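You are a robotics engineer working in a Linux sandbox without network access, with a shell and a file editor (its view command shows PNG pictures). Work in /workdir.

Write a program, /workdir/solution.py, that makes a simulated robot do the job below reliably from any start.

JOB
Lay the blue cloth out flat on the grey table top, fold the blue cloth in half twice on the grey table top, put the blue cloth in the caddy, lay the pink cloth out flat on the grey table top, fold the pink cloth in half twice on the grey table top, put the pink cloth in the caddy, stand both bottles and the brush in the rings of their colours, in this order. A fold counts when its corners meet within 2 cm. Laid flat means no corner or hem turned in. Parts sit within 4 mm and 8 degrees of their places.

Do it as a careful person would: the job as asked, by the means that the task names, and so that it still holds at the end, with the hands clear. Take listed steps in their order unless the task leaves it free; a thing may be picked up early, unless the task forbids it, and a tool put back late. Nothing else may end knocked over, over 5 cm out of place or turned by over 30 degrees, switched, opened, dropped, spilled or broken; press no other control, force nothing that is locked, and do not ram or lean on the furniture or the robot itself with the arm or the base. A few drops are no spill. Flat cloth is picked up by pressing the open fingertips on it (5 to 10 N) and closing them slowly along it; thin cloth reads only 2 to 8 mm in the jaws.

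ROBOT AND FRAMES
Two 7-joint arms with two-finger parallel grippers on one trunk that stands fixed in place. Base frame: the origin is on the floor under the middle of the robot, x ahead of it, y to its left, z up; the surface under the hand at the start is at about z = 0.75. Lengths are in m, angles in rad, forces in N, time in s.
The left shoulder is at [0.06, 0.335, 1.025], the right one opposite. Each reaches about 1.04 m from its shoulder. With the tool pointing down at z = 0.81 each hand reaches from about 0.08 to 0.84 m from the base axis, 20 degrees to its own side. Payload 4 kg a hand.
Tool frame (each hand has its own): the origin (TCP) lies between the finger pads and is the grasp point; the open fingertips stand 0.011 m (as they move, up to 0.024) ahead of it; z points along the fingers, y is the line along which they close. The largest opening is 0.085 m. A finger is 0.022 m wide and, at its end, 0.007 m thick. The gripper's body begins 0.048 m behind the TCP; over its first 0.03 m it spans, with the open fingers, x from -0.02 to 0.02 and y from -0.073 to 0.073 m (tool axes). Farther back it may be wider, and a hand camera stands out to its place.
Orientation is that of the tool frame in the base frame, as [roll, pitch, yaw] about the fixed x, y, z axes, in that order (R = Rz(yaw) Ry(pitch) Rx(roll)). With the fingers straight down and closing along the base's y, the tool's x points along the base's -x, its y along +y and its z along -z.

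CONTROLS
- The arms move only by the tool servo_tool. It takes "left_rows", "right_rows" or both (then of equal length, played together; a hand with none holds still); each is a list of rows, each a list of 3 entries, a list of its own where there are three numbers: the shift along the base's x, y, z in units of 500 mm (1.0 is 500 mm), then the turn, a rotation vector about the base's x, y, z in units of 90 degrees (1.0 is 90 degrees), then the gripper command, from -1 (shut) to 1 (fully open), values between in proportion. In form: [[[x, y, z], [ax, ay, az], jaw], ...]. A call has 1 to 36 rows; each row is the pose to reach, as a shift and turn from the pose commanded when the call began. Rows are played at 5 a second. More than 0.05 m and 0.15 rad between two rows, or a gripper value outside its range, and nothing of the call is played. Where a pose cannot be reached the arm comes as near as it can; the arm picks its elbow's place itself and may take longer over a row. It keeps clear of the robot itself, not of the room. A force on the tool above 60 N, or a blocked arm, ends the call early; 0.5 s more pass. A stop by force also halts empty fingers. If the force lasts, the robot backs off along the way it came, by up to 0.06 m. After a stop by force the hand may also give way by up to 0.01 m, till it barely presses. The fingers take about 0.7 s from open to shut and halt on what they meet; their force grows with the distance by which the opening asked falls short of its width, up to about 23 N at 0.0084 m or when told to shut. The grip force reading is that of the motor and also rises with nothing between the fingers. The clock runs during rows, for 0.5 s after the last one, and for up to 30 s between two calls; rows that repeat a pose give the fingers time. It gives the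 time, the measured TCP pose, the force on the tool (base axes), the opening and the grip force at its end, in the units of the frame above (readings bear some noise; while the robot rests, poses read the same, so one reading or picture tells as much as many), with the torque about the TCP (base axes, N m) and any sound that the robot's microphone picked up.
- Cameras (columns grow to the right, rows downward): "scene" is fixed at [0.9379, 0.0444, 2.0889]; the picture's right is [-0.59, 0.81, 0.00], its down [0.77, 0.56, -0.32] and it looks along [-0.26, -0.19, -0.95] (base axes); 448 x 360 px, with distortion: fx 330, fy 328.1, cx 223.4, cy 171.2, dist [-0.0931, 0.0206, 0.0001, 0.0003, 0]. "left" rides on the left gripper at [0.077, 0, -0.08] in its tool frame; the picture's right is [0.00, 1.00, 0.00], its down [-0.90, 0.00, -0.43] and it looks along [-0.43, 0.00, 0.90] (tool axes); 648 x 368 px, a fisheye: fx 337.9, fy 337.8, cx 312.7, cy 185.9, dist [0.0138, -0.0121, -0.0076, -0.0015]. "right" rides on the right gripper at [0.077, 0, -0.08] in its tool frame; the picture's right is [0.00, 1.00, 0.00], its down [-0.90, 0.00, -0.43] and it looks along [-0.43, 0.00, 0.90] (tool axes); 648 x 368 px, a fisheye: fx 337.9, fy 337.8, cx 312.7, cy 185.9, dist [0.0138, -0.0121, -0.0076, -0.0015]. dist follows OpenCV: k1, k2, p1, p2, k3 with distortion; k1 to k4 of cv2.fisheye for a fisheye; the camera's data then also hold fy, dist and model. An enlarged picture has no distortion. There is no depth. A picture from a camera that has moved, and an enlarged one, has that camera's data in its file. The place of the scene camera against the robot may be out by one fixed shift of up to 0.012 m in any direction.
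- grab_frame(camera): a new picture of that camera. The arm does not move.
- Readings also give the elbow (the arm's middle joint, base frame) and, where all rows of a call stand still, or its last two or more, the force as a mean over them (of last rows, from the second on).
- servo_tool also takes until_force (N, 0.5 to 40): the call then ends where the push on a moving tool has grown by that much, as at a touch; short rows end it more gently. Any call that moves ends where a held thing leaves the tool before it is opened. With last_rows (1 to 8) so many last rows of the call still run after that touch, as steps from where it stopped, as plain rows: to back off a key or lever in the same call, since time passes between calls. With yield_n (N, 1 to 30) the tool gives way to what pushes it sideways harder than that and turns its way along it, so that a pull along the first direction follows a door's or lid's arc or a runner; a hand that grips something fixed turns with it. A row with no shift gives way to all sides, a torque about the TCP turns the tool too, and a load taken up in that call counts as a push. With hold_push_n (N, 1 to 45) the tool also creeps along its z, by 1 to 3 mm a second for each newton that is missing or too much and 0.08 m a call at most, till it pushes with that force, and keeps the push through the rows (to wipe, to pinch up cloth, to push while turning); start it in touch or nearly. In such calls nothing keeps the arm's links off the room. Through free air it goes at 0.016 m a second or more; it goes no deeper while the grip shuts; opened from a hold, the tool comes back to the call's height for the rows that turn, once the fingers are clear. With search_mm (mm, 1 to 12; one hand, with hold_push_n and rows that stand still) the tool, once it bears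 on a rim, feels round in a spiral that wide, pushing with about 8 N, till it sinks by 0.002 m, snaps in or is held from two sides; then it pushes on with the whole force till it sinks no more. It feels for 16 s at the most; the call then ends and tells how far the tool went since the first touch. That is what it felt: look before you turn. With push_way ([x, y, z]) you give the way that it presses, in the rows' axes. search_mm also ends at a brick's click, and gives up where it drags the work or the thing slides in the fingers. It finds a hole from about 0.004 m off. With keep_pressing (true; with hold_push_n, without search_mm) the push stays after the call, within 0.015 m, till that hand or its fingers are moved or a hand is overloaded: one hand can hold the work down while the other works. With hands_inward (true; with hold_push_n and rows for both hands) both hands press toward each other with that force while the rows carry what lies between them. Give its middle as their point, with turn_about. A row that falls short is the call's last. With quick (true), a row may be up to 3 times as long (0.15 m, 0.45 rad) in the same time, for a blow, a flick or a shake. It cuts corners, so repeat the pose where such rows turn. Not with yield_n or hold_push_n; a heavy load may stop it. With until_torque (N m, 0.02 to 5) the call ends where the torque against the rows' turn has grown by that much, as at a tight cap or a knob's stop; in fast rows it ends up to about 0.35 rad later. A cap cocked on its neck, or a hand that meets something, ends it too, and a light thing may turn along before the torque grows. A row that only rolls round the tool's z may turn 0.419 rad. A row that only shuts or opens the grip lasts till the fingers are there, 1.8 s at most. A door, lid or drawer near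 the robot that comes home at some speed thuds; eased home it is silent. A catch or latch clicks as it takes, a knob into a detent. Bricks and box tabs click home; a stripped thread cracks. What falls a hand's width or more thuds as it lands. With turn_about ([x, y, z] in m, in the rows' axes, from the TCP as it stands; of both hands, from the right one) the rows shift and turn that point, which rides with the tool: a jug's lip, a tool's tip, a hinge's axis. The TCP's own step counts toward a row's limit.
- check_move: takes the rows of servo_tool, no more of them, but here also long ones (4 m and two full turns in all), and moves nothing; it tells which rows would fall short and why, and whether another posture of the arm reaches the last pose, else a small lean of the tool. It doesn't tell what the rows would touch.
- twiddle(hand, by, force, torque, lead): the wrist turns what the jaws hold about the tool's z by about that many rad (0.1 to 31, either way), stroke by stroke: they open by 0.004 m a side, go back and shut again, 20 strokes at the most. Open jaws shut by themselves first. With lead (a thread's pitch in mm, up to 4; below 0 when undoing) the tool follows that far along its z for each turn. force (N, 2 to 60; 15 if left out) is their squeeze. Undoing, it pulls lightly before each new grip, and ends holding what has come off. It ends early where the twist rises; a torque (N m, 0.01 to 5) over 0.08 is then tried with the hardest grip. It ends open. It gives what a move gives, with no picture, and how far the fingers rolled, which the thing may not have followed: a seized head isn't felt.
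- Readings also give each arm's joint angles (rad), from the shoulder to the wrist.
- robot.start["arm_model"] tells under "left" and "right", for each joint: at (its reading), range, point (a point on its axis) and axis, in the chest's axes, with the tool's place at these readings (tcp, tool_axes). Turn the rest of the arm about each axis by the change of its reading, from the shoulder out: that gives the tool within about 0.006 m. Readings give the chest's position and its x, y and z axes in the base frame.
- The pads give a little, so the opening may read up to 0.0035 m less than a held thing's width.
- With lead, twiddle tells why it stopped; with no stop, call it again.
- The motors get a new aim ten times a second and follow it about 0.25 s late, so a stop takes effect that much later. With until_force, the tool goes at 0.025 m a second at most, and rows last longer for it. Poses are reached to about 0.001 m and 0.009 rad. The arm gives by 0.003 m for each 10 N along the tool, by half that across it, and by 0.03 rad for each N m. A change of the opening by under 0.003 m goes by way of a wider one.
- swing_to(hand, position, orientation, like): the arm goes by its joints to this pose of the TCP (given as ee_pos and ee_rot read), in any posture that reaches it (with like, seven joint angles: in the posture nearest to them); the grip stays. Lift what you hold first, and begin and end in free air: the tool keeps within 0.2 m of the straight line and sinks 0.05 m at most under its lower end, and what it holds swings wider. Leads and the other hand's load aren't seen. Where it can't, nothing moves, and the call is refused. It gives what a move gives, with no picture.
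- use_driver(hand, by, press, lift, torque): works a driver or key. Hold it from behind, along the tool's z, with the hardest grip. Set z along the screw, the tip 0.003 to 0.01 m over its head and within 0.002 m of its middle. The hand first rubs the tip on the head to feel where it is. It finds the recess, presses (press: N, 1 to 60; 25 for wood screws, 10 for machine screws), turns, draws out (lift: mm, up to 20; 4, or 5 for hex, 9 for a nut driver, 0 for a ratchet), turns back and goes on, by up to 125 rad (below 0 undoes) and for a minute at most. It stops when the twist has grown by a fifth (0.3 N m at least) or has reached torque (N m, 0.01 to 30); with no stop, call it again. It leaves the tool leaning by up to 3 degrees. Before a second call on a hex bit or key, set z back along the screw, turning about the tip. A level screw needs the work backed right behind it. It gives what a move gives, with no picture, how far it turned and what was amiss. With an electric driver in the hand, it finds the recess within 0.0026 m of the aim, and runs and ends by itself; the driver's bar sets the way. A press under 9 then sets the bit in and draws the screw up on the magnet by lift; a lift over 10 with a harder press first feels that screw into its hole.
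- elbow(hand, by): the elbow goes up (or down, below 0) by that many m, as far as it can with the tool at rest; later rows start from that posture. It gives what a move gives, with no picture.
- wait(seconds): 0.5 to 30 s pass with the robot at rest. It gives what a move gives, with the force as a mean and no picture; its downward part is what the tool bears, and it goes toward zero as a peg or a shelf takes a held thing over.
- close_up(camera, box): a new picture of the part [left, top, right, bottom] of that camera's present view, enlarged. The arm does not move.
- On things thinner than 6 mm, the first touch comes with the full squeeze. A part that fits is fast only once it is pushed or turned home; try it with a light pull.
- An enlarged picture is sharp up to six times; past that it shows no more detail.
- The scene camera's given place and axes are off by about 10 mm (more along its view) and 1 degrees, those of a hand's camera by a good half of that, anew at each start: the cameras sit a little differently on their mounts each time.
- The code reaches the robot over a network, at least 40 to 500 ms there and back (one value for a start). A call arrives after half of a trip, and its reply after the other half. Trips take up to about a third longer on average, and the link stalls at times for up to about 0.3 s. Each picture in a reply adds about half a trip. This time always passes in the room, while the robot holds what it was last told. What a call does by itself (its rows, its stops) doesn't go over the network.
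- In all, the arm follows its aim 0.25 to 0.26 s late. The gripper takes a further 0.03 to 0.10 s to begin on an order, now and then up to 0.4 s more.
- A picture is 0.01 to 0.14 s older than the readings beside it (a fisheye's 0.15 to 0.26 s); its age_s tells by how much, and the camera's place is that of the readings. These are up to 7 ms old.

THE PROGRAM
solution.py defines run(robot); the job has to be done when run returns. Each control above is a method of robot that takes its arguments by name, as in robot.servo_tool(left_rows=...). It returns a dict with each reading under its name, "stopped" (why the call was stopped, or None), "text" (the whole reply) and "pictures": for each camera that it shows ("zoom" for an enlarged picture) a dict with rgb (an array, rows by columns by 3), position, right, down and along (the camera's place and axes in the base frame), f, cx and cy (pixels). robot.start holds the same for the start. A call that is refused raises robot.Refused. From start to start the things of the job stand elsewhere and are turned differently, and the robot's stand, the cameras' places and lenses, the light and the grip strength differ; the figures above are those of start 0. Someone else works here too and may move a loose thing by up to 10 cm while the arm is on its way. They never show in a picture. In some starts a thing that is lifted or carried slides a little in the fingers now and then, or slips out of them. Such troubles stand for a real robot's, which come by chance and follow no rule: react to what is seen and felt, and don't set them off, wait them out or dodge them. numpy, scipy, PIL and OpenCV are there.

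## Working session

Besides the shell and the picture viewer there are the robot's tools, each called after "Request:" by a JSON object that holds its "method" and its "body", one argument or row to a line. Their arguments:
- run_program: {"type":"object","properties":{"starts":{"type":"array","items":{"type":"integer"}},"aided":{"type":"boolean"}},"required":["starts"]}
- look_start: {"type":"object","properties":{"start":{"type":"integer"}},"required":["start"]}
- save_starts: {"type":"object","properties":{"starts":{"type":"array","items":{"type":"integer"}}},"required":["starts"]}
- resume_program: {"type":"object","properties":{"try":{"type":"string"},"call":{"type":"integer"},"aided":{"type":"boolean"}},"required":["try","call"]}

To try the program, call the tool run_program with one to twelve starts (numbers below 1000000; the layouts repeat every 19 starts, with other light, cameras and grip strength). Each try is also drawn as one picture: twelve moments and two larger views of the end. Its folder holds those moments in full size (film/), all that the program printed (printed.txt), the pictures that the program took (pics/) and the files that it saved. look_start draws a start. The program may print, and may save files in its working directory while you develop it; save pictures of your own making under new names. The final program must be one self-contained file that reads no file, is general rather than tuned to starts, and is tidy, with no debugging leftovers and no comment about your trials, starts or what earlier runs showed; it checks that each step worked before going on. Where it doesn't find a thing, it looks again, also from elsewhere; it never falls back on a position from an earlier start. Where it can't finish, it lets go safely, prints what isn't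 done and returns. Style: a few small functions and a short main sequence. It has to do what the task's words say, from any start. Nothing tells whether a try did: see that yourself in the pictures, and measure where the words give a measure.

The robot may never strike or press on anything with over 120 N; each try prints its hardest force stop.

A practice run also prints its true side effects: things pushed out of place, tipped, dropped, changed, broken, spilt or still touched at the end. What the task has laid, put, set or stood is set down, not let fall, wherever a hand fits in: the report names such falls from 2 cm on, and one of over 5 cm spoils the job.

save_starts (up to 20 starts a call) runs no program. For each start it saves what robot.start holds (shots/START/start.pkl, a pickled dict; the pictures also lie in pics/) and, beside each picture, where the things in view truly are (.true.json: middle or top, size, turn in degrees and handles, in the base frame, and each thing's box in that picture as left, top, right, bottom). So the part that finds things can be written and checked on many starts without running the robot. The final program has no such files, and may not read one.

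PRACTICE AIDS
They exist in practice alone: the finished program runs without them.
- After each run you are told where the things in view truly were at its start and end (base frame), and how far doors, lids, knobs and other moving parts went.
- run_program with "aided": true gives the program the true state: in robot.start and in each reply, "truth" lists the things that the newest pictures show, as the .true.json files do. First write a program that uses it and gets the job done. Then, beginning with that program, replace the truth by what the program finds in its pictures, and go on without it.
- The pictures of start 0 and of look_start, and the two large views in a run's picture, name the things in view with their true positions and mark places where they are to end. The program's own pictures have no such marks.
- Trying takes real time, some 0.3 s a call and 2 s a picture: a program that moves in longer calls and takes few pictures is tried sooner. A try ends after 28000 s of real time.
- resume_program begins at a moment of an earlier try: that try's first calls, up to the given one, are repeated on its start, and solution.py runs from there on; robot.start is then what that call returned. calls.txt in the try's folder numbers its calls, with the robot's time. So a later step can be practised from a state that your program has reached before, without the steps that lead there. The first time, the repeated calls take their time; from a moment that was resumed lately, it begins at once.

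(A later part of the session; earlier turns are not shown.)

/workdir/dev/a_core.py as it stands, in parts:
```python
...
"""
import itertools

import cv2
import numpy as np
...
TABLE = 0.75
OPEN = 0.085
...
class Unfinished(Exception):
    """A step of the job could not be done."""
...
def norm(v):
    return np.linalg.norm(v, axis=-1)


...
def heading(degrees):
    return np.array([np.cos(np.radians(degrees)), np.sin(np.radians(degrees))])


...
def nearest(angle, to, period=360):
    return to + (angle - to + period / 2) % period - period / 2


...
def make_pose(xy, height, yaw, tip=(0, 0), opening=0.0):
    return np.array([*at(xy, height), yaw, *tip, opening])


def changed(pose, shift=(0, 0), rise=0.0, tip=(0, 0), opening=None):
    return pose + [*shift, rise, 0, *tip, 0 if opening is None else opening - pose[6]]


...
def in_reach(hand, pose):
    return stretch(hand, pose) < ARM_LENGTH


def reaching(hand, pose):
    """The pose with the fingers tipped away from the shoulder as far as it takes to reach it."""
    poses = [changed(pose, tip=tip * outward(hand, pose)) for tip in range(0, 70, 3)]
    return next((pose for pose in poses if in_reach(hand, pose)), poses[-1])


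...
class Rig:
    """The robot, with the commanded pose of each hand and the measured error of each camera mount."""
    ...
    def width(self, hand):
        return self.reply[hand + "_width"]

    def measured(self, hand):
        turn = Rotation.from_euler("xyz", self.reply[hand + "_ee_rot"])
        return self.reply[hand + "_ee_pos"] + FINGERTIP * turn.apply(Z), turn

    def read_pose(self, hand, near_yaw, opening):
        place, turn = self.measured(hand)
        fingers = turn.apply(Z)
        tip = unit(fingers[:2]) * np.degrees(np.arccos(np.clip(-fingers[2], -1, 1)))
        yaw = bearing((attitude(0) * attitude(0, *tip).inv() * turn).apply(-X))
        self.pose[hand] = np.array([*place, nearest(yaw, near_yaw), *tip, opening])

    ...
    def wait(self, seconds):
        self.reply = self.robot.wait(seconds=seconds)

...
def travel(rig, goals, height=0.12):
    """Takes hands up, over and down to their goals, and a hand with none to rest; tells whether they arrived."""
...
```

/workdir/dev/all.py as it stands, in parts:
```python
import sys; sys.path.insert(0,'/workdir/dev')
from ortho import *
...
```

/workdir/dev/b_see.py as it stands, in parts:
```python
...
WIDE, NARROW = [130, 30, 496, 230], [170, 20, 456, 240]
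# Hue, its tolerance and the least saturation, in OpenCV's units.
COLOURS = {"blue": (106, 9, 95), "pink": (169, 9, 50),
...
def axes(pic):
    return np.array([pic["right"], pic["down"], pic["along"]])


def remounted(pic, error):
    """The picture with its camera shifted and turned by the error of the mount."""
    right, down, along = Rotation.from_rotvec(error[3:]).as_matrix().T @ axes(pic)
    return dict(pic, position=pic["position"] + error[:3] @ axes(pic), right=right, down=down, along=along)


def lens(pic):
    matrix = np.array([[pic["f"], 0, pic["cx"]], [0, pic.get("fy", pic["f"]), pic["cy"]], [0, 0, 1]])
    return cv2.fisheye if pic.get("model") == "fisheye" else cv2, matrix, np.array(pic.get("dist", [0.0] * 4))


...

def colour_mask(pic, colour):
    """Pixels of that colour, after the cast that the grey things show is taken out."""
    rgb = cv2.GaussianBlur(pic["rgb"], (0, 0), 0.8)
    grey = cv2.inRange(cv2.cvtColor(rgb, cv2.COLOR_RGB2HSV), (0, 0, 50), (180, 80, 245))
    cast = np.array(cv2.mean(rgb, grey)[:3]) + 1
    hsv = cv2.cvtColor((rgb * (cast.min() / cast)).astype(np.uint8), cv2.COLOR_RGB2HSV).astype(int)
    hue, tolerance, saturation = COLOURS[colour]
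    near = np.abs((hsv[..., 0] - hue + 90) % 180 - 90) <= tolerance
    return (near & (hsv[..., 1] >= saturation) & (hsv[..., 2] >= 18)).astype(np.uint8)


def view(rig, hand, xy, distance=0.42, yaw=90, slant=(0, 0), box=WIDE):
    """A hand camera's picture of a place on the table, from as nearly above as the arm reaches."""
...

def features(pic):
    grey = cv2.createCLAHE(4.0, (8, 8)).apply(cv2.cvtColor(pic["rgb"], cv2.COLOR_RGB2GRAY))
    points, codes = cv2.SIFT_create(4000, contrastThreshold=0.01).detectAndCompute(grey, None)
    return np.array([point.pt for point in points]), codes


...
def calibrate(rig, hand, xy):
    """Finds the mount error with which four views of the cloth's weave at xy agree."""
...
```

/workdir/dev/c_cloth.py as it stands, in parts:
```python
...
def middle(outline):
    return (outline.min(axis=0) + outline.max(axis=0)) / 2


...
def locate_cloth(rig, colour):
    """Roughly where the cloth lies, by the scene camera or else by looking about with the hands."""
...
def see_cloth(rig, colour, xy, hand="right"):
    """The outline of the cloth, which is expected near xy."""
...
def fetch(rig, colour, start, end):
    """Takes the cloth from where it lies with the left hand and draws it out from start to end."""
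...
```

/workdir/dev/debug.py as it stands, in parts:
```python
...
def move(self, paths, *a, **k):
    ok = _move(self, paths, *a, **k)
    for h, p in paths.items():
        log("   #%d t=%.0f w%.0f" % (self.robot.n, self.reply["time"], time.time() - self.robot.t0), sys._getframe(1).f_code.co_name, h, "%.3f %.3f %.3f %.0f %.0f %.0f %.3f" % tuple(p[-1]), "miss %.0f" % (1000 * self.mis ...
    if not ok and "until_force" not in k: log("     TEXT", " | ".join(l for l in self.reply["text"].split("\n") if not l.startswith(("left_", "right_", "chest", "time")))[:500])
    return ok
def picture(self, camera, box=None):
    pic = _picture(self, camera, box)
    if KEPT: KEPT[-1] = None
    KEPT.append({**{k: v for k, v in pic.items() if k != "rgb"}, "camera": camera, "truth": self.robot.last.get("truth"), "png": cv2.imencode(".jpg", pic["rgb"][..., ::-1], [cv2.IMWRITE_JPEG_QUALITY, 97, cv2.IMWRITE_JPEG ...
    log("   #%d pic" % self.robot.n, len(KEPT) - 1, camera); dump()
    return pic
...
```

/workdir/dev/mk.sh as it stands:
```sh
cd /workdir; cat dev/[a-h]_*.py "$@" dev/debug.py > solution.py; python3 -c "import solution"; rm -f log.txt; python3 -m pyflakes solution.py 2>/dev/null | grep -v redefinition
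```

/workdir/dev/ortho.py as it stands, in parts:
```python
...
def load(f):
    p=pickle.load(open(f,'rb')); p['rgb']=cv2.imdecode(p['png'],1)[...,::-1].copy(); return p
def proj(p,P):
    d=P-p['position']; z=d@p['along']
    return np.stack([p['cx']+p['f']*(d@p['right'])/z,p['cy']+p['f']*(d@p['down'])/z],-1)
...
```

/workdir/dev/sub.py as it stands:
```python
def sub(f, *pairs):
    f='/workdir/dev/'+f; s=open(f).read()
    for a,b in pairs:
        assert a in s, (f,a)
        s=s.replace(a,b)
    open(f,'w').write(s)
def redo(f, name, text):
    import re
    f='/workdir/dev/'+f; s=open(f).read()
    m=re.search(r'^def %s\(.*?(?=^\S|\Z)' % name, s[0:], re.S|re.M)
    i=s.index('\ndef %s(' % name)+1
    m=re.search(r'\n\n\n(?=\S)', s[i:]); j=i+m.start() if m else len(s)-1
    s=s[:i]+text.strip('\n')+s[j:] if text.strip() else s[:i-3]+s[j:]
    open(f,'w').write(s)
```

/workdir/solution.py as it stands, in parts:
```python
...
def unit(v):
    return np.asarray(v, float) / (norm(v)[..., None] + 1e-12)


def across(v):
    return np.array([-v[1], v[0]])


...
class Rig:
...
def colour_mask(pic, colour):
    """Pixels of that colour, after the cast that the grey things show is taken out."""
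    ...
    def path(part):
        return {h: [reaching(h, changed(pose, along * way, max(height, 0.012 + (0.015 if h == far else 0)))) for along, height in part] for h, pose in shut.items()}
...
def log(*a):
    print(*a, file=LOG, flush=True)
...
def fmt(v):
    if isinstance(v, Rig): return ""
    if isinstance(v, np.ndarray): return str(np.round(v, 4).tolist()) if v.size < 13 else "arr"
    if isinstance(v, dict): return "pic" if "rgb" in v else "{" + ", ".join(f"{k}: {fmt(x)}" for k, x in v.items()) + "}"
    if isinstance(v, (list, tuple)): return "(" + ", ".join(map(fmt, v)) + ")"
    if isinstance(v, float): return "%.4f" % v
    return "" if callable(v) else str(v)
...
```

View /workdir/pics/m.png

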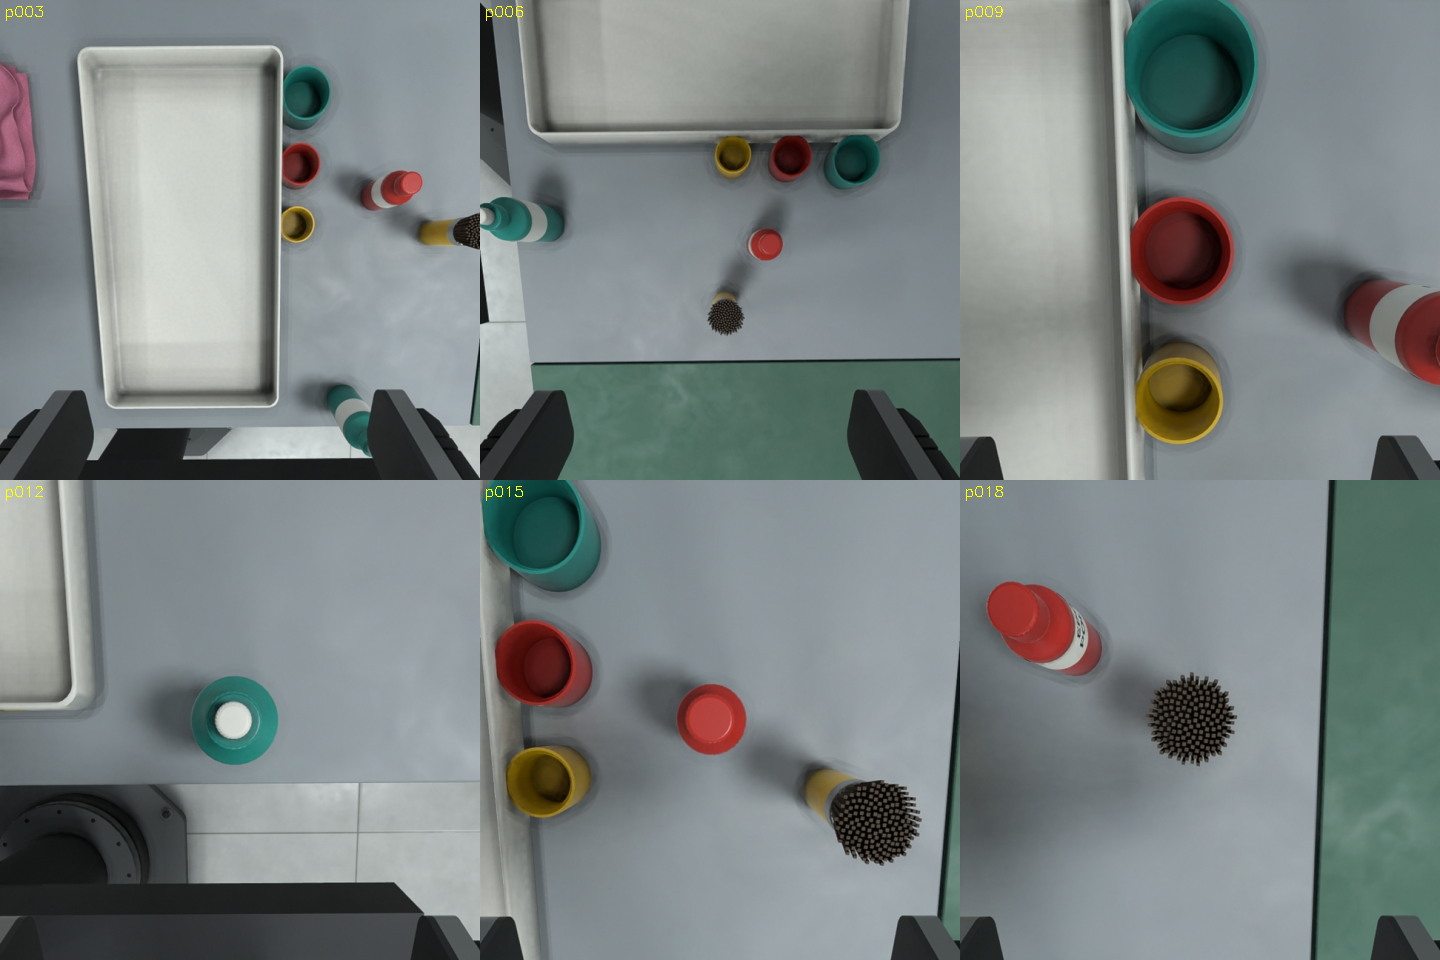

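```bash
cd /workdir; cat > /tmp/m.py <<'E'
import sys; sys.path[:0]=['/workdir/dev','/workdir']
from ortho import *
import solution as S
from scipy.optimize import least_squares
P=[load(f'runs/035_start2/k00{i}.pkl') for i in range(6)]
def top(p,mask,c,h,span=0.08,n=320):
    g=(np.arange(n)-n/2)*span/n
    Q=np.stack(np.broadcast_arrays(c[0]+g[:,None],c[1]+g[None,:],0.75+h),-1)
    return cv2.remap(mask.astype(np.float32),proj(p,Q).astype(np.float32),None,cv2.INTER_LINEAR)>0.5,Q
for col,c in (('yellow',(0.49,-0.28)),('red',(0.545,-0.28)),('teal',(0.61,-0.285))):
    for i in (0,1,2,4):
        m=S.colour_mask(P[i],col); a,Q=top(P[i],m,c,0.04); b,_=top(P[i],m,c,0.01)
        q=Q[a&b][:,:2]; print(col,i,P[i]['position'].round(3),(q.mean(0)-[0.472,-0.165]).round(4),np.ptp(q,axis=0).round(4))
# side profiles
ims=[]
for i,c in ((1,(0.287,-0.34)),(0,(0.52,-0.365)),(5,(0.52,-0.365)),(0,(0.481,-0.429)),(4,(0.481,-0.429)),(4,(0.609,-0.284))):
    p=P[i]; u=S.across(S.unit(np.array(c)-p['position'][:2])); s=np.arange(-0.03,0.03,0.00025); h=np.arange(0.16,-0.06,-0.0004)
    Q=np.stack(np.broadcast_arrays(c[0]+s[None]*u[0],c[1]+s[None]*u[1],0.75+h[:,None]),-1)
    m=cv2.remap(p['rgb'][...,::-1],proj(p,Q).astype(np.float32),None,cv2.INTER_LINEAR).copy()
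    for z in range(0,130,10): y=int((0.16-z/1000)/0.0004); cv2.line(m,(0,y),(50,y),(0,255,255)); cv2.line(m,(190,y),(240,y),(0,255,255)); cv2.putText(m,str(z),(0,y-2),0,0.35,(0,255,255))
    ims.append(m)
cv2.imwrite('pics/m.png',np.hstack(ims))
E
python3 /tmp/m.py; rm -f log.txt
```

```text
yellow 0 [ 0.47  -0.218  1.166] [ 0.0173 -0.112 ] [0.034 0.029]
yellow 1 [ 0.474 -0.365  1.167] [ 0.0173 -0.1132] [0.0353 0.0335]
yellow 2 [ 0.551 -0.286  0.966] [ 0.0188 -0.1118] [0.0335 0.033 ]
yellow 4 [ 0.519 -0.368  1.027] [ 0.0186 -0.1145] [0.0332 0.0338]
red 0 [ 0.47  -0.218  1.166] [ 0.0754 -0.1145] [0.0345 0.0322]
red 1 [ 0.474 -0.365  1.167] [ 0.0745 -0.1153] [0.0365 0.0368]
red 2 [ 0.551 -0.286  0.966] [ 0.0757 -0.1138] [0.0377 0.0368]
red 4 [ 0.519 -0.368  1.027] [ 0.0751 -0.1162] [0.037  0.0373]
teal 0 [ 0.47  -0.218  1.166] [ 0.1402 -0.1177] [0.038 0.04 ]
teal 1 [ 0.474 -0.365  1.167] [ 0.1382 -0.1184] [0.0443 0.0418]
teal 2 [ 0.551 -0.286  0.966] [ 0.1388 -0.117 ] [0.036 0.044]
teal 4 [ 0.519 -0.368  1.027] [ 0.1361 -0.12  ] [0.036  0.0438]
```

View /workdir/pics/m.png

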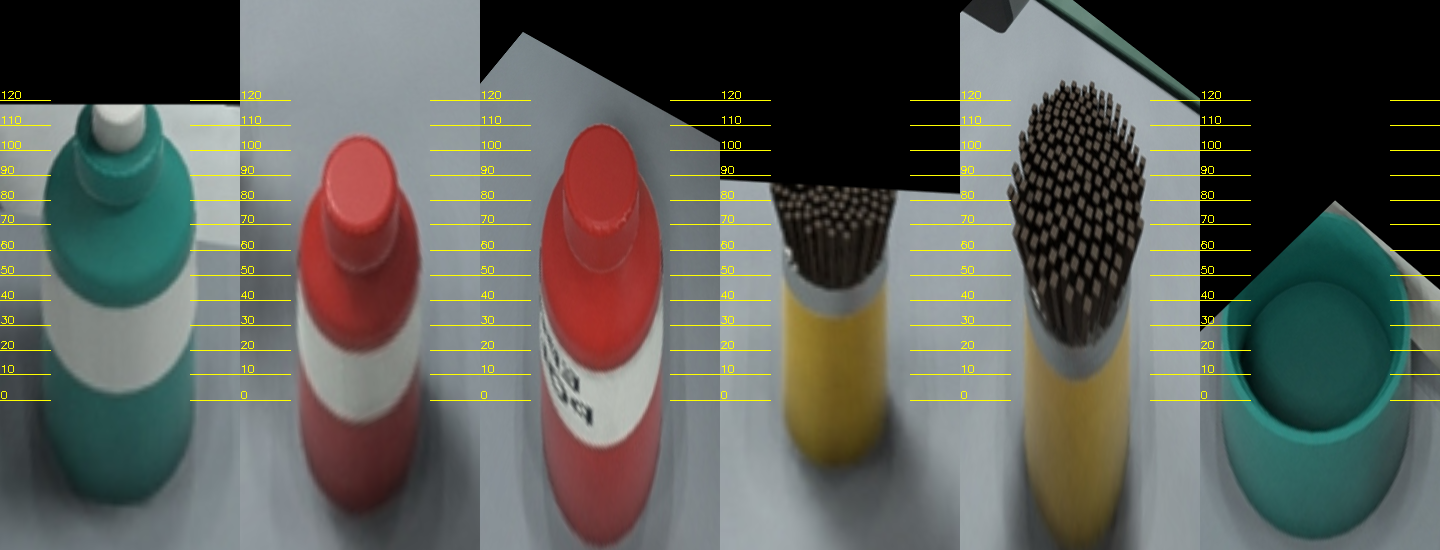

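```bash
cd /workdir; cat > dev/e_parts.py <<'E'


# ---------------------------------------------------------------- bottles, brush and rings

# Its name and radius, the height at which the fingertips take it, and the place of its ring on the caddy.
Part = namedtuple("Part", "name colour radius grip ring")
PARTS = (Part("polish bottle", "red", 0.015, 0.046, (0.0755, -0.114)),
         Part("spray bottle", "teal", 0.019, 0.056, (0.1385, -0.118)),
         Part("brush", "yellow", 0.013, 0.046, (0.0185, -0.112)))
RIM, RING_WALL, FLOOR = 0.04, 0.004, 0.004
LEAN = 18  # of the hand that holds a part, for a longer reach
CLEAR = 0.14  # a height above every part


def on_caddy(caddy, offset):
    return caddy[:2] + offset[0] * heading(caddy[2]) + offset[1] * heading(caddy[2] + 90)


def places(xy, span, step):
    steps = np.arange(-span, span, step)
    return np.dstack(np.meshgrid(xy[0] + steps, xy[1] + steps, indexing="ij"))


def roundness(pic, part, grid, ring):
    """For each place, how well the outline of the part's foot, or of its ring, fits the picture there (1 at best)."""
    mask, scores = colour_mask(pic, part.colour).astype(np.float32), []
    front = unit(pic["position"][:2] - grid)
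    margin = max(0.0015, norm(grid[0, 1] - grid[0, 0]))
    for angle in range(-180, 180, 18) if ring else range(-90, 91, 15):
        way = front @ np.array([heading(angle), heading(angle + 90)])
        inside, outside = (cv2.remap(mask, pixels_of(pic, grid + (part.radius + ring * RING_WALL + extra) * way,
                                                     RIM if abs(angle) > 90 else 0.001), None, cv2.INTER_LINEAR)
                           for extra in (-margin, margin))
        scores.append(inside - outside)
    return cv2.GaussianBlur(np.mean(scores, axis=0), (0, 0), 0.0008 / norm(grid[0, 1] - grid[0, 0]))


def caddy_in(pic, grid):
    """The caddy's middle and turn, by its three rings, or None."""
    maps = [cv2.dilate(roundness(pic, part, grid, True), None) / 2 + roundness(pic, part, grid, True) / 2 for part in PARTS]
    step, fits = norm(grid[0, 1] - grid[0, 0]), []
    for turn in range(-180, 180):
        shifts = [np.round(on_caddy(np.array([0, 0, turn]), part.ring) / step).astype(int) for part in PARTS]
        total = sum(np.roll(scores, -shift, (0, 1)) for scores, shift in zip(maps, shifts)) / len(PARTS)
        fits.append((total.max(), *grid.reshape(-1, 2)[total.argmax()], turn))
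    log("NOTE caddy", fmt(max(fits)))
    return np.array(max(fits)[1:]) if max(fits)[0] > 0.4 else None


def part_in(pic, part, grid, ring_at=None):
    """Where the part stands, away from its ring; or, with no ring given, where that is. None if unseen."""
    scores = roundness(pic, part, grid, ring_at is None)
    if ring_at is not None:
        scores[norm(grid - ring_at) < 0.03] = 0
    log("NOTE", part.colour, "ring" if ring_at is None else "foot", "%.2f" % scores.max(), fmt(grid.reshape(-1, 2)[scores.argmax()]))
    return grid.reshape(-1, 2)[scores.argmax()] if scores.max() > 0.5 else None
E
python3 - <<'E'
import sys; sys.path.insert(0,'dev')
from sub import *
sub('a_core.py',("import itertools\n","import itertools\nfrom collections import namedtuple\n"))
sub('b_see.py',("def colour_mask(",'''def pixels_of(pic, xy, height):
    """Where places at that height are in a picture that has no distortion."""
    seen = (xy - pic["position"][:2]) @ axes(pic).T[:2] + (TABLE + height - pic["position"][2]) * axes(pic)[:, 2]
    return (pic["f"] * seen[..., :2] / np.maximum(seen[..., 2:], 0.01) + [pic["cx"], pic["cy"]]).astype(np.float32)


def colour_mask('''))
E
cat > dev/x.py <<'E'
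def run(robot): pass
E
sh dev/mk.sh dev/z.py dev/x.py
cat > /tmp/m.py <<'E'
import sys,json,time; sys.path[:0]=['/workdir/dev','/workdir']
from ortho import *
import solution as S
L=[]; S.log=lambda *a: L.append(a)
for s in range(19):
    p=pickle.load(open(f'shots/{s}/start.pkl','rb'))['pictures']['scene']; T={t['name']:t for t in json.load(open(f'shots/{s}/pics/000_scene.true.json'))['things']}
    _,K,D=S.lens(p); K2=K.copy(); K2[1,1]=K[0,0]
    p=S.remounted(dict(p,rgb=cv2.undistort(p['rgb'],K,D,None,K2)),np.zeros(6)); t=time.time()
    c=S.caddy_in(p,S.places((0.6,-0.1),0.55,0.004)); ct=np.array(T['caddy']['top'][:2]); o=[L[-1][1][1:5]]
    if c is not None:
        o+=[((c[:2]-ct)*1000).round(),c[2]]
        for part,n in zip(S.PARTS,('polish bottle','spray bottle','dusting brush')):
            q=S.part_in(p,part,S.places(c,0.45,0.004),S.on_caddy(c,part.ring))
            if n in T: b=np.array(T[n]['centre'][:2]); o+=['|',((b-ct)*100).round(),'%.2f'%S.norm(b-[0.06,-0.335]),L[-1][3],None if q is None else int(S.norm(q-c[:2]-b+ct)*1000)]
    print(s,*o,'%.1fs'%(time.time()-t))
E
python3 /tmp/m.py; rm -f log.txt
```

```text
0 0.18 0.8s
1 0.14 0.9s
2 0.42 [-46.   3.] -5.0 | [  5. -20.] 0.46 0.84 19 | [-18. -18.] 0.23 0.46 None | [  1. -26.] 0.43 0.00 None 1.0s
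3 0.17 0.8s
4 0.21 0.9s
5 0.21 0.9s
6 0.23 0.8s
7 0.16 0.8s
8 0.18 0.9s
9 0.26 0.8s
10 0.20 0.8s
11 0.23 0.8s
12 0.17 0.7s
13 0.23 0.8s
14 0.22 0.8s
15 0.17 0.7s
16 0.21 0.7s
17 0.17 0.7s
18 0.16 0.8s
```

```bash
cd /workdir; python3 - <<'E'
import sys,json,numpy as np; sys.path.insert(0,'dev')
for s in range(19):
    T={t['name']:t for t in json.load(open(f'shots/{s}/pics/000_scene.true.json'))['things']}; ct=np.array(T['caddy']['top'][:2])
    print(s,ct,*[(((np.array(T[n]['centre'][:2])-ct)*100).round().astype(int).tolist(),round(float(np.linalg.norm(np.array(T[n]['centre'][:2])-[0.06,-0.335])),2)) if n in T else None for n in ('polish bottle','spray bottle','dusting brush')])
from sub import *
sub('e_parts.py',('''        inside, outside = (cv2.remap(mask, pixels_of(pic, grid + (part.radius + ring * RING_WALL + extra) * way,
                                                     RIM if abs(angle) > 90 else 0.001), None, cv2.INTER_LINEAR)
                           for extra in (-margin, margin))
''','''        inside, outside = (cv2.remap(mask, pixels_of(pic, grid + (radius + extra) * way, height), None, cv2.INTER_LINEAR)
                           for extra, height in ((-margin, ring * RIM), (margin, (abs(angle) > 90) * RIM)))
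'''),("    margin = max(","    radius = part.radius + ring * RING_WALL\n    margin = max("))
sub('b_see.py',("def features(",'''def outlooks(rig, xy):
    """Pictures of the table round xy: the scene camera's, then the hands' from one place after another."""
    travel(rig, {})
    scene = rig.picture("scene")
    half = np.array(scene["rgb"].shape[1::-1]) // 5
    centre = np.clip(pixels_of(scene, np.asarray(xy), 0), half, 4 * half).astype(int)
    yield rig.picture("scene", [*(centre - half).tolist(), *(centre + half).tolist()])
    for shift in ((0, 0), (0, -0.15), (-0.15, 0), (0.15, 0), (0, 0.2), (0, -0.4)):
        spot = np.add(xy, shift)
        yield view(rig, "left", spot, **LEFT_VIEW) if spot[1] > rig.between + 0.1 else view(rig, "right", spot)


def features('''),("# Hue, its","LEFT_VIEW = dict(yaw=180, slant=(-5, 14), distance=0.36)\n# Hue, its"))
E
cat >> dev/e_parts.py <<'E'


def find_caddy(rig, xy):
    """The caddy's middle and turn: found round xy, then measured from close by."""
    for pic in outlooks(rig, xy):
        rough = caddy_in(pic, places(xy, 0.5, 0.003))
        if rough is not None:
            caddy = caddy_in(view(rig, "right", on_caddy(rough, PARTS[0].ring)), places(rough, 0.26, 0.0015))
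            if caddy is not None:
                return caddy
    raise Unfinished("the caddy is not to be seen")


def find_part(rig, part, caddy):
    xy = on_caddy(caddy, (0, -0.2))
    for pic in outlooks(rig, xy):
        seen = caddy_in(pic, places(caddy, 0.3, 0.003))
        seen = caddy if seen is None else seen
        spot = part_in(pic, part, places(xy, 0.4, 0.003), on_caddy(seen, part.ring))
        if spot is not None:
            return spot + (caddy - seen)[:2]
    raise Unfinished(f"the {part.name} is not to be seen standing")


def holding(xy, height, yaw, opening=0.0):
    """The leaning hand, its pads round an upright axis at xy and its fingertips at that height."""
    return make_pose(xy - 0.004 * heading(yaw), height, yaw, -LEAN * heading(yaw), opening)


def free_yaw(xy, others):
    """The yaw within reach at which the open hand keeps farthest from the other parts."""
    def merit(yaw):
        room = [max(abs((other - xy) @ heading(yaw + 90)) - 0.07, abs((other - xy) @ heading(yaw) - 0.02) - 0.025)
                for other in others]
        return in_reach("right", holding(xy, CLEAR, yaw)), min([0.045, *room]), -abs(yaw + 180)
    return max(range(-270, -89, 10), key=merit)


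def hover(rig, xy, height, yaw, opening=0.0):
    """The right hand's picture from over xy."""
    travel(rig, {"right": reaching("right", holding(xy, height, yaw, opening))}, height)
    rig.wait(0.5)
    return rig.picture("right", WIDE)


def pick_part(rig, part, xy, yaw, ring_at):
    """Looks at the part from close by, takes it and lifts it; gives where it stood, or None."""
    xy = part_in(hover(rig, xy - 0.04 * heading(yaw), CLEAR, yaw, OPEN), part, places(xy, 0.04, 0.0004), ring_at)
    if xy is None:
        return None
    above, grip = (holding(xy, height, yaw, 2 * part.radius + 0.024) for height in (CLEAR, part.grip))
    rig.move({"right": [above]})
    if rig.move({"right": [grip]}, speed=0.1):
        rig.move({"right": [changed(grip, opening=share * grip[6]) for share in (0.85, 0.7, 0.55, 0.4, 0, 0)]})
    rig.move({"right": [reaching("right", changed(rig.pose["right"], rise=CLEAR))]}, speed=0.12)
    return xy if holds_part(rig, part) else None


def holds_part(rig, part):
    return abs(rig.width("right") - 2 * part.radius) < 0.009


def foot_height(rig, part):
    return rig.measured("right")[0][2] - TABLE - part.grip


def release(rig, part):
    pose = changed(rig.pose["right"], opening=2 * part.radius + 0.02)
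    rig.move({"right": [changed(pose, opening=2 * part.radius), pose, pose, changed(pose, rise=CLEAR - part.grip)]}, speed=0.1)


def seat_part(rig, part, caddy):
    """Looks at the ring and lowers the held part into it; tells whether it reached the ring's floor."""
    yaw, xy = nearest(caddy[2], -180, 180), on_caddy(caddy, part.ring)
    xy = part_in(hover(rig, xy + 0.055 * heading(yaw), CLEAR + part.grip, yaw), part, places(xy, 0.12, 0.0004))
    if xy is None or not holds_part(rig, part):
        return False
    rig.move({"right": [reaching("right", holding(xy, part.grip + height, yaw)) for height in (CLEAR, RIM + 0.012)]}, speed=0.12)
    rig.move({"right": [holding(xy, part.grip + FLOOR - 0.002, yaw)]}, speed=0.025, until_force=3)
    log("NOTE foot %.1f" % (1000 * foot_height(rig, part)))
    if foot_height(rig, part) > RIM / 2 and holds_part(rig, part):
        rig.move({"right": [rig.pose["right"]] * 3}, hold_push_n=6, search_mm=5)
        rig.read_pose("right", yaw, 0.0)
        log("NOTE search %.1f" % (1000 * foot_height(rig, part)))
        rig.move({"right": [changed(rig.pose["right"], rise=FLOOR - 0.002 - foot_height(rig, part))]}, speed=0.025, until_force=3)
    return foot_height(rig, part) < RIM / 2 and holds_part(rig, part)


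def stand_part(rig, part, waiting, caddy):
    """Stands a part in its ring, keeping clear of those that wait on the table."""
    for _ in range(4):
        caddy = find_caddy(rig, caddy[:2])
        xy = find_part(rig, part, caddy)
        yaw = free_yaw(xy, [find_part(rig, other, caddy) for other in waiting])
        xy = pick_part(rig, part, xy, yaw, on_caddy(caddy, part.ring))
        log("WIDTHS", [rig.width("right")])
        if xy is None:
            continue
        if seat_part(rig, part, caddy):
            return release(rig, part)
        travel(rig, {"right": holding(xy, part.grip + 0.02, yaw)}, CLEAR + part.grip)
        rig.move({"right": [holding(xy, part.grip - 0.002, yaw)]}, speed=0.025, until_force=3)
        release(rig, part)
    raise Unfinished(f"the {part.name} is not in its ring")
E
cat > dev/x.py <<'E'
def run(robot):
    rig = Rig(robot)
    caddy = find_caddy(rig, rig.pose["right"][:2])
    rig.between = caddy[1] + 0.3
    calibrate(rig, "right", on_caddy(caddy, (0, 0.2)) * 0 + locate_cloth(rig, "blue")) if 0 else None
    for i, part in enumerate(PARTS):
        stand_part(rig, part, PARTS[i + 1:], caddy)
    travel(rig, {})
E
sed -n '/^def calibrate/,$p' dev/b_see.py | head -5
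```

```text
0 [ 0.572 -0.365] ([5, -22], 0.61) ([-19, -19], 0.39) ([-13, -28], 0.49)
1 [ 0.522 -0.315] ([12, -26], 0.63) ([-12, -18], 0.38) ([-4, -20], 0.46)
2 [ 0.472 -0.165] ([5, -20], 0.46) ([-18, -18], 0.23) ([1, -26], 0.43)
3 [ 0.572 -0.215] ([5, -29], 0.58) ([-17, -23], 0.36) ([-9, -21], 0.43)
4 [ 0.522 -0.315] ([-1, -21], 0.49) ([-10, -24], 0.42) ([11, -21], 0.6)
5 [ 0.522 -0.215] ([4, -21], 0.51) ([-15, -22], 0.32) ([-8, -22], 0.4)
6 [ 0.622 -0.265] ([1, -23], 0.59) ([-17, -20], 0.41) ([-10, -23], 0.49)
7 [ 0.472 -0.165] ([8, -27], 0.51) ([-10, -19], 0.31) ([12, -20], 0.54)
8 [ 0.522 -0.265] ([-11, -26], 0.4) ([-4, -21], 0.44) ([-17, -20], 0.32)
9 [ 0.572 -0.315] ([-16, -26], 0.43) ([-6, -25], 0.51) ([9, -22], 0.63)
10 [ 0.522 -0.315] ([-16, -20], 0.35) ([-11, -27], 0.43) ([-1, -23], 0.5)
11 [ 0.522 -0.365] ([3, -19], 0.54) ([-15, -24], 0.42) ([-4, -24], 0.5)
12 [ 0.572 -0.315] ([-10, -18], 0.44) ([-1, -29], 0.57) ([8, -25], 0.63)
13 [ 0.572 -0.315] ([11, -26], 0.67) ([-3, -28], 0.55) ([2, -20], 0.56)
14 [ 0.572 -0.215] ([-10, -27], 0.44) ([-16, -25], 0.37) ([-4, -20], 0.48)
15 [ 0.572 -0.215] ([-10, -26], 0.44) ([8, -26], 0.61) ([2, -19], 0.53)
16 [ 0.622 -0.165] ([13, -22], 0.7) ([-12, -20], 0.44) ([-3, -22], 0.54)
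17 [ 0.572 -0.365] ([-2, -18], 0.54) ([7, -26], 0.65) ([-14, -24], 0.46)
18 [ 0.572 -0.215] ([-3, -26], 0.5) ([-14, -22], 0.38) ([8, -20], 0.6)
def calibrate(rig, hand, xy):
    """Finds the mount error with which four views of the cloth's weave at xy agree."""
    yaws = (30, 80, 130, 200) if hand == "right" else (290, 255, 215, 175)
    views = zip((0.3, 0.24, 0.36, 0.27), yaws, ((20, 0), (0, -10 * SIDE[hand]), (0, 0), (-8, 0)))
    pics = [view(rig, hand, xy, *style, NARROW) for style in views]
```

```bash
cd /workdir; cat > dev/x.py <<'E'
def run(robot):
    rig = Rig(robot)
    caddy = find_caddy(rig, rig.pose["right"][:2])
    place = np.array([max(0.53, caddy[0] - 0.05), caddy[1] + 0.3]); rig.between = place[1]
    fetch(rig, "blue", place + [0.03, -0.13], place + [0.03, 0.13])
    calibrate(rig, "right", middle(see_cloth(rig, "blue", place)))
    for i, part in enumerate(PARTS):
        stand_part(rig, part, PARTS[i + 1:], caddy)
    travel(rig, {})
E
sh dev/mk.sh dev/z.py dev/x.py
```

```text
(no output)
```

Request:
{"method": "run_program", "body": {
  "starts": [3,7,13,16],
  "aided": true
}}

```text
start 3: the program ran to its end; ended at 154 s after 113 calls; force stops 0; side effects: none; picture: runs/036_start3/film.png
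truly, at the start (base frame, m): blue cloth middle [0.482, 0.331, 0.771], its own corners [[0.494, 0.346, 0.751], [0.488, 0.262, 0.751], [0.444, 0.346, 0.797], [0.564, 0.426, 0.751]], 27% lying open; grey table top top [0.75, 0.05, 0.75], turned 90.0 degrees; caddy top [0.572, -0.215, 0.754], turned -90.0 degrees; pink cloth middle [0.713, 0.381, 0.763], its own corners [[0.659, 0.441, 0.751], [0.67, 0.365, 0.751], [0.8, 0.276, 0.751], [0.736, 0.299, 0.771]], 24% lying open; spray bottle middle [0.405, -0.441, 0.81], turned -8.0 degrees; polish bottle middle [0.62, -0.502, 0.795], turned 30.0 degrees; dusting brush middle [0.481, -0.425, 0.798], turned 63.0 degrees; panel caddy middle [0.572, -0.238, 0.77], turned -90.0 degrees
truly, at the end (base frame, m): blue cloth middle [0.561, 0.116, 0.762], its own corners [[0.499, 0.114, 0.751], [0.582, 0.011, 0.752], [0.616, 0.038, 0.772], [0.557, 0.24, 0.751]], 45% lying open; grey table top top [0.75, 0.05, 0.75], turned 90.0 degrees; caddy top [0.572, -0.215, 0.754], turned -90.0 degrees; pink cloth middle [0.713, 0.381, 0.763], its own corners [[0.659, 0.441, 0.751], [0.67, 0.365, 0.751], [0.8, 0.276, 0.751], [0.736, 0.299, 0.771]], 24% lying open; spray bottle middle [0.405, -0.441, 0.81], turned -8.0 degrees; polish bottle middle [0.567, -0.532, 0.765], turned 123.0 degrees; dusting brush middle [0.481, -0.425, 0.798], turned 63.0 degrees; panel caddy middle [0.572, -0.238, 0.77], turned -90.0 degrees

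start 7: the program ran to its end; ended at 402 s after 217 calls; force stops 0; side effects: none; picture: runs/036_start7/film.png
truly, at the start (base frame, m): blue cloth middle [0.349, 0.467, 0.768], its own corners [[0.352, 0.482, 0.751], [0.35, 0.39, 0.751], [0.322, 0.464, 0.79], [0.407, 0.59, 0.751]], 30% lying open; grey table top top [0.65, 0.1, 0.75], turned 90.0 degrees; caddy top [0.472, -0.165, 0.754], turned -90.0 degrees; pink cloth middle [0.603, 0.378, 0.769], its own corners [[0.514, 0.423, 0.751], [0.571, 0.344, 0.751], [0.729, 0.384, 0.751], [0.641, 0.407, 0.769]], 20% lying open; spray bottle middle [0.37, -0.355, 0.81], turned -87.0 degrees; polish bottle middle [0.556, -0.435, 0.795], turned -174.0 degrees; dusting brush middle [0.597, -0.361, 0.798], turned 16.0 degrees; panel caddy middle [0.472, -0.188, 0.77], turned -90.0 degrees
truly, at the end (base frame, m): blue cloth middle [0.562, 0.174, 0.763], its own corners [[0.467, 0.139, 0.753], [0.6, 0.066, 0.751], [0.562, 0.153, 0.751], [0.553, 0.312, 0.751]], 37% lying open; grey table top top [0.65, 0.1, 0.75], turned 90.0 degrees; caddy top [0.474, -0.165, 0.754], turned -90.0 degrees; pink cloth middle [0.602, 0.38, 0.767], its own corners [[0.513, 0.428, 0.751], [0.563, 0.342, 0.751], [0.729, 0.384, 0.751], [0.641, 0.408, 0.769]], 20% lying open; spray bottle middle [0.37, -0.355, 0.81], turned -87.0 degrees; polish bottle middle [0.551, -0.278, 0.799], turned -172.0 degrees; dusting brush middle [0.597, -0.361, 0.798], turned 16.0 degrees; panel caddy middle [0.474, -0.189, 0.77], turned -90.0 degrees

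start 13: the program ran to its end; ended at 197 s after 133 calls; force stops 0; side effects: none; picture: runs/036_start13/film.png
truly, at the start (base frame, m): blue cloth middle [0.476, 0.299, 0.767], its own corners [[0.493, 0.292, 0.751], [0.496, 0.231, 0.761], [0.484, 0.321, 0.793], [0.534, 0.401, 0.751]], 30% lying open; grey table top top [0.75, -0.05, 0.75], turned 90.0 degrees; caddy top [0.572, -0.315, 0.754], turned -90.0 degrees; pink cloth middle [0.689, 0.229, 0.768], its own corners [[0.626, 0.284, 0.751], [0.633, 0.202, 0.751], [0.796, 0.16, 0.751], [0.787, 0.243, 0.755]], 24% lying open; spray bottle middle [0.544, -0.591, 0.81], turned 100.0 degrees; polish bottle middle [0.68, -0.577, 0.795], turned -113.0 degrees; dusting brush middle [0.589, -0.516, 0.798], turned 131.0 degrees; panel caddy middle [0.572, -0.338, 0.77], turned -90.0 degrees
truly, at the end (base frame, m): blue cloth middle [0.547, 0.053, 0.761], its own corners [[0.55, 0.041, 0.751], [0.486, -0.07, 0.758], [0.567, -0.068, 0.751], [0.588, 0.082, 0.761]], 38% lying open; grey table top top [0.75, -0.05, 0.75], turned 90.0 degrees; caddy top [0.572, -0.315, 0.754], turned -90.0 degrees; pink cloth middle [0.689, 0.229, 0.768], its own corners [[0.626, 0.284, 0.751], [0.633, 0.202, 0.751], [0.796, 0.16, 0.751], [0.787, 0.243, 0.755]], 24% lying open; spray bottle middle [0.544, -0.591, 0.81], turned 100.0 degrees; polish bottle middle [0.68, -0.577, 0.795], turned -113.0 degrees; dusting brush middle [0.589, -0.516, 0.798], turned 131.0 degrees; panel caddy middle [0.572, -0.338, 0.77], turned -90.0 degrees

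start 16: the program ran to its end; ended at 185 s after 137 calls; force stops 0; side effects: none; picture: runs/036_start16/film.png
truly, at the start (base frame, m): blue cloth middle [0.509, 0.434, 0.771], its own corners [[0.515, 0.445, 0.751], [0.514, 0.364, 0.754], [0.488, 0.458, 0.79], [0.587, 0.515, 0.751]], 27% lying open; grey table top top [0.8, 0.1, 0.75], turned 90.0 degrees; caddy top [0.622, -0.165, 0.754], turned -90.0 degrees; pink cloth middle [0.743, 0.467, 0.765], its own corners [[0.669, 0.495, 0.751], [0.732, 0.446, 0.751], [0.868, 0.435, 0.751], [0.806, 0.519, 0.753]], 26% lying open; spray bottle middle [0.497, -0.365, 0.81], turned -149.0 degrees; polish bottle middle [0.756, -0.383, 0.795], turned 154.0 degrees; dusting brush middle [0.596, -0.387, 0.798], turned 62.0 degrees; panel caddy middle [0.622, -0.188, 0.77], turned -90.0 degrees
truly, at the end (base frame, m): blue cloth middle [0.586, 0.173, 0.761], its own corners [[0.549, 0.146, 0.751], [0.654, 0.058, 0.751], [0.592, 0.106, 0.759], [0.61, 0.301, 0.751]], 43% lying open; grey table top top [0.8, 0.1, 0.75], turned 90.0 degrees; caddy top [0.622, -0.165, 0.754], turned -90.0 degrees; pink cloth middle [0.743, 0.467, 0.765], its own corners [[0.669, 0.495, 0.751], [0.732, 0.446, 0.751], [0.868, 0.435, 0.751], [0.806, 0.519, 0.753]], 26% lying open; spray bottle middle [0.497, -0.365, 0.81], turned -149.0 degrees; polish bottle middle [0.751, -0.367, 0.795], turned 152.0 degrees; dusting brush middle [0.596, -0.387, 0.798], turned 62.0 degrees; panel caddy middle [0.622, -0.188, 0.77], turned -90.0 degrees
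```

```bash
cd /workdir; python3 dev/brief.py | sed 's/0\.\([0-9]\)/.\1/g; s/, / /g' | cut -c1-1500
```

```text
036_start13 (caddy (.634195 .5934 -.3142 0)) (caddy (.71062976 .5629 -.3177 1)) 
  blue t=18 4#11:32 w2.9 5#21:41 (caddy (.6291551 .5939 -.3137 0)) (caddy (.7424113 .5739 -.3127 0)) (caddy (.6493206 .5889 -.3157 2)) (red foot .99 [.7049 -.6247]) (caddy (.657181 .5889 -.3157 2)) (teal foot .39 [.5789 -.6727]) (caddy (.99568653 .5739 -.3157 -1)) (teal foot .85 [.5369 -.6037]) (caddy (.65369767 .5889 -.3157 2)) (yellow foot .35 [.6059 -.4567]) (caddy (.99885195 .5739 -.3157 -1)) (yellow foot .07 [.6089 -.4027]) (caddy (.411384 .5559 -.3367 4)) (yellow foot 1.00 [.5909 -.5137]) (red foot .11 [.6807 -.5821]) w85.3 (caddy (.61826354 .5899 -.3147 2)) (caddy (.7367651 .5744 -.3122 -1)) (caddy (.63001007 .5894 -.3152 2)) (red foot .99 [.705 -.6242]) (caddy (.6300091 .5894 -.3152 2)) (teal foot .44 [.57 -.6782]) (caddy (.9993532 .5744 -.3122 -2)) (teal foot .88 [.537 -.6032]) (caddy (.63246167 .5894 -.3152 2)) (yellow foot .42 [.606 -.4562]) (caddy (.9962928 .5744 -.3122 -2)) (yellow foot .05 [.597 -.5102]) (caddy (.3724554 .5534 -.3392 5)) (yellow foot 1.00 [.591 -.5162]) (red foot .11 [.6812 -.5816]) w85.3 (caddy (.63667566 .5874 -.3172 3)) (caddy (.7719169 .5734 -.3132 0)) (caddy (.65700364 .5884 -.3162 2)) (red foot .98 [.7044 -.6252]) (caddy (.663088 .5884 -.3162 2)) (teal foot .36 [.7434 -.4692]) (caddy (.9926334 .5734 -.3162 -1)) (teal foot .95 [.5394 -.6012]) (caddy (.6660571 .5884 -.3162 2)) (yellow foot .29 [.6054 -.4572]) (caddy (.9868868 .5734 -.3162 -1)) (yellow foot .07 [.6024 -.5052]) (caddy (.48883173 .5524 -.3402 8)) (yellow foot 1.00 [.5904 -.5142
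036_start16 (caddy (.69678307 .6296 -.1543 0)) (caddy (.7581164 .6186 -.1758 1)) 
  blue t=16 4#11:29 w1.9 5#21:44 (caddy (.7802656 .6286 -.1538 0)) (caddy (.8055878 .6191 -.1663 1)) (caddy (.75422573 .6281 -.1543 0)) (red foot 1.00 [.7536 -.3853]) (caddy (.754189 .6281 -.1543 0)) (teal foot .94 [.4776 -.3733]) (caddy (.74902195 .6281 -.1543 0)) (yellow foot .84 [.6006 -.3763]) (red foot .63 [.7378 -.3801]) w28.2 (red ring .43 [.6978 -.2798]) (caddy (.7824376 .6261 -.1563 2)) (caddy (.80672723 .6226 -.1643 0)) (caddy (.7664552 .6256 -.1553 2)) (red foot 1.00 [.7536 -.3833]) (caddy (.76644677 .6256 -.1553 2)) (teal foot .99 [.4776 -.3713]) (caddy (.7664544 .6256 -.1553 2)) (yellow foot .84 [.6006 -.3773]) (red foot .65 [.7374 -.3783]) w27.2 (red ring .44 [.6977 -.2795]) (caddy (.7782607 .6296 -.1543 0)) (caddy (.8040367 .6231 -.1638 0)) (caddy (.791245 .6291 -.1548 0)) (red foot 1.00 [.7511 -.3798]) (caddy (.78077793 .6291 -.1548 0)) (teal foot .95 [.4781 -.3708]) (caddy (.78609943 .6291 -.1548 0)) (yellow foot .84 [.6011 -.3768]) (red foot .65 [.7359 -.3744]) w27.5 (red ring .41 [.6982 -.2798]) (caddy (.7874119 .6241 -.1568 2)) (caddy (.80417824 .6191 -.1663 1)) (caddy (.7549319 .6281 -.1543 0)) (red foot .98 [.7506 -.3763]) (caddy (.7478973 .6251 -.1543 2)) (teal foot .98 [.4776 -.3733]) (caddy (.7508599 .6251 -.1543 2)) (yellow foot .84 [.6006 -.3763]) (red foot .63 [.7336 -.3683]) w27.9 (red ring .47 [.6978 -.279]) (CRASH <run_path>.Unfinished: the polish bottle is not in its ring)
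036_start3 (caddy (.63270724 .5604 -.2422 2)) (caddy (.6529704 .5764 -.2127 0)) 
  blue t=16 4#11:28 w1.9 5#21:50 (caddy (.6445934 .5684 -.2357 -2)) (caddy (.79283005 .5694 -.2152 1)) (caddy (.64962655 .5604 -.2422 2)) (red foot 1.00 [.5929 -.5602]) (caddy (.64660025 .5604 -.2422 2)) (teal foot .99 [.3619 -.4942]) (caddy (.64367753 .5604 -.2422 2)) (yellow foot .93 [.4639 -.4552]) (red foot .73 [.6195 -.5012]) w.0 (caddy (.6256254 .5674 -.2352 -2)) (caddy (.7845519 .5699 -.2162 1)) (caddy (.6546284 .5639 -.2402 0)) (red foot .96 [.5784 -.5492]) (caddy (.6538156 .5639 -.2402 0)) (teal foot .99 [.3624 -.4952]) (caddy (.65381545 .5639 -.2402 0)) (yellow foot .95 [.4644 -.4532]) (red foot .65 [.5928 -.5144]) w.1 (caddy (.6622153 .5679 -.2362 -2)) (caddy (.8075342 .5704 -.2157 1)) (caddy (.6643496 .5674 -.2367 -2)) (red foot .96 [.5789 -.5487]) (caddy (.66436005 .5674 -.2367 -2)) (teal foot 1.00 [.3599 -.4947]) (caddy (.6643565 .5674 -.2367 -2)) (yellow foot .93 [.4649 -.4527]) (red foot .65 [.5931 -.5141]) w.0 (caddy (.6641807 .5684 -.2357 -2)) (caddy (.78371984 .5694 -.2152 1)) (caddy (.64661354 .5604 -.2422 2)) (red foot 1.00 [.5779 -.5482]) (caddy (.646606 .5604 -.2422 2)) (teal foot .99 [.3619 -.4942]) (caddy (.64661795 .5604 -.2422 2)) (yellow foot .93 [.4639 -.4552]) (red foot .68 [.5937 -.5148]) w.0 (CRASH <run_path>.Unfinished: the polish bottle is not in its ring)
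036_start7 (caddy (.6105228 .4873 -.1801 2)) (caddy (.7721713 .4688 -.1611 1)) 
  blue t=26 6#15:30 w2.0 7#25:37 (caddy (.39859712 .4998 -.1691 -4)) (caddy (.8985524 .4728 -.1631 0)) (caddy (.7557347 .4693 -.1651 1)) (caddy (.39384738 .4873 -.1801 2)) (red foot 1.00 [.5588 -.4801]) (caddy (.39210668 .4873 -.1801 2)) (teal foot .28 [.6038 -.3211]) (caddy (.99352294 .4723 -.1651 0)) (teal foot .92 [.3518 -.3511]) (caddy (.38123015 .5023 -.1681 -4)) (yellow foot .94 [.6128 -.3811]) (red foot .11 [.5584 -.4405]) w85.4 (caddy (.38541055 .4943 -.1761 -1)) (caddy (.9635517 .4733 -.1611 0)) (caddy (.74613506 .4698 -.1661 1)) (caddy (.3711166 .4908 -.1781 0)) (red foot 1.00 [.5593 -.4781]) (caddy (.3725661 .4908 -.1781 0)) (teal foot .29 [.6133 -.3371]) (caddy (.9776325 .4728 -.1631 -1)) (teal foot .99 [.3523 -.3521]) (caddy (.35291716 .4878 -.1811 2)) (yellow foot .94 [.6133 -.3791]) (red foot .18 [.5569 -.4385]) w85.4 (caddy (.3835485 .4948 -.1741 -1)) (caddy (.95347565 .4738 -.1621 0)) (caddy (.80096334 .4703 -.1656 1)) (caddy (.40096244 .4913 -.1776 0)) (red foot 1.00 [.5598 -.4806]) (caddy (.40232077 .4913 -.1776 0)) (teal foot .30 [.6078 -.3336]) (caddy (.99947566 .4703 -.1656 0)) (teal foot .92 [.3528 -.3516]) (caddy (.351161 .4913 -.1776 0)) (yellow foot .97 [.6138 -.3786]) (red foot .60 [.5544 -.433]) w29.7 (red ring .70 [.5478 -.2775]) (foot 29.5) !#116 seat_part r m25  it sank and bears again or (search 4.5) (caddy (.29086623 .4938 -.1781 0)) (caddy (.72738695 .4698 -.1631 2)) (caddy (.7793068 .4723 -.1651 1)) (caddy (.32289875 .4903 -.1801 2)) (teal f
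```

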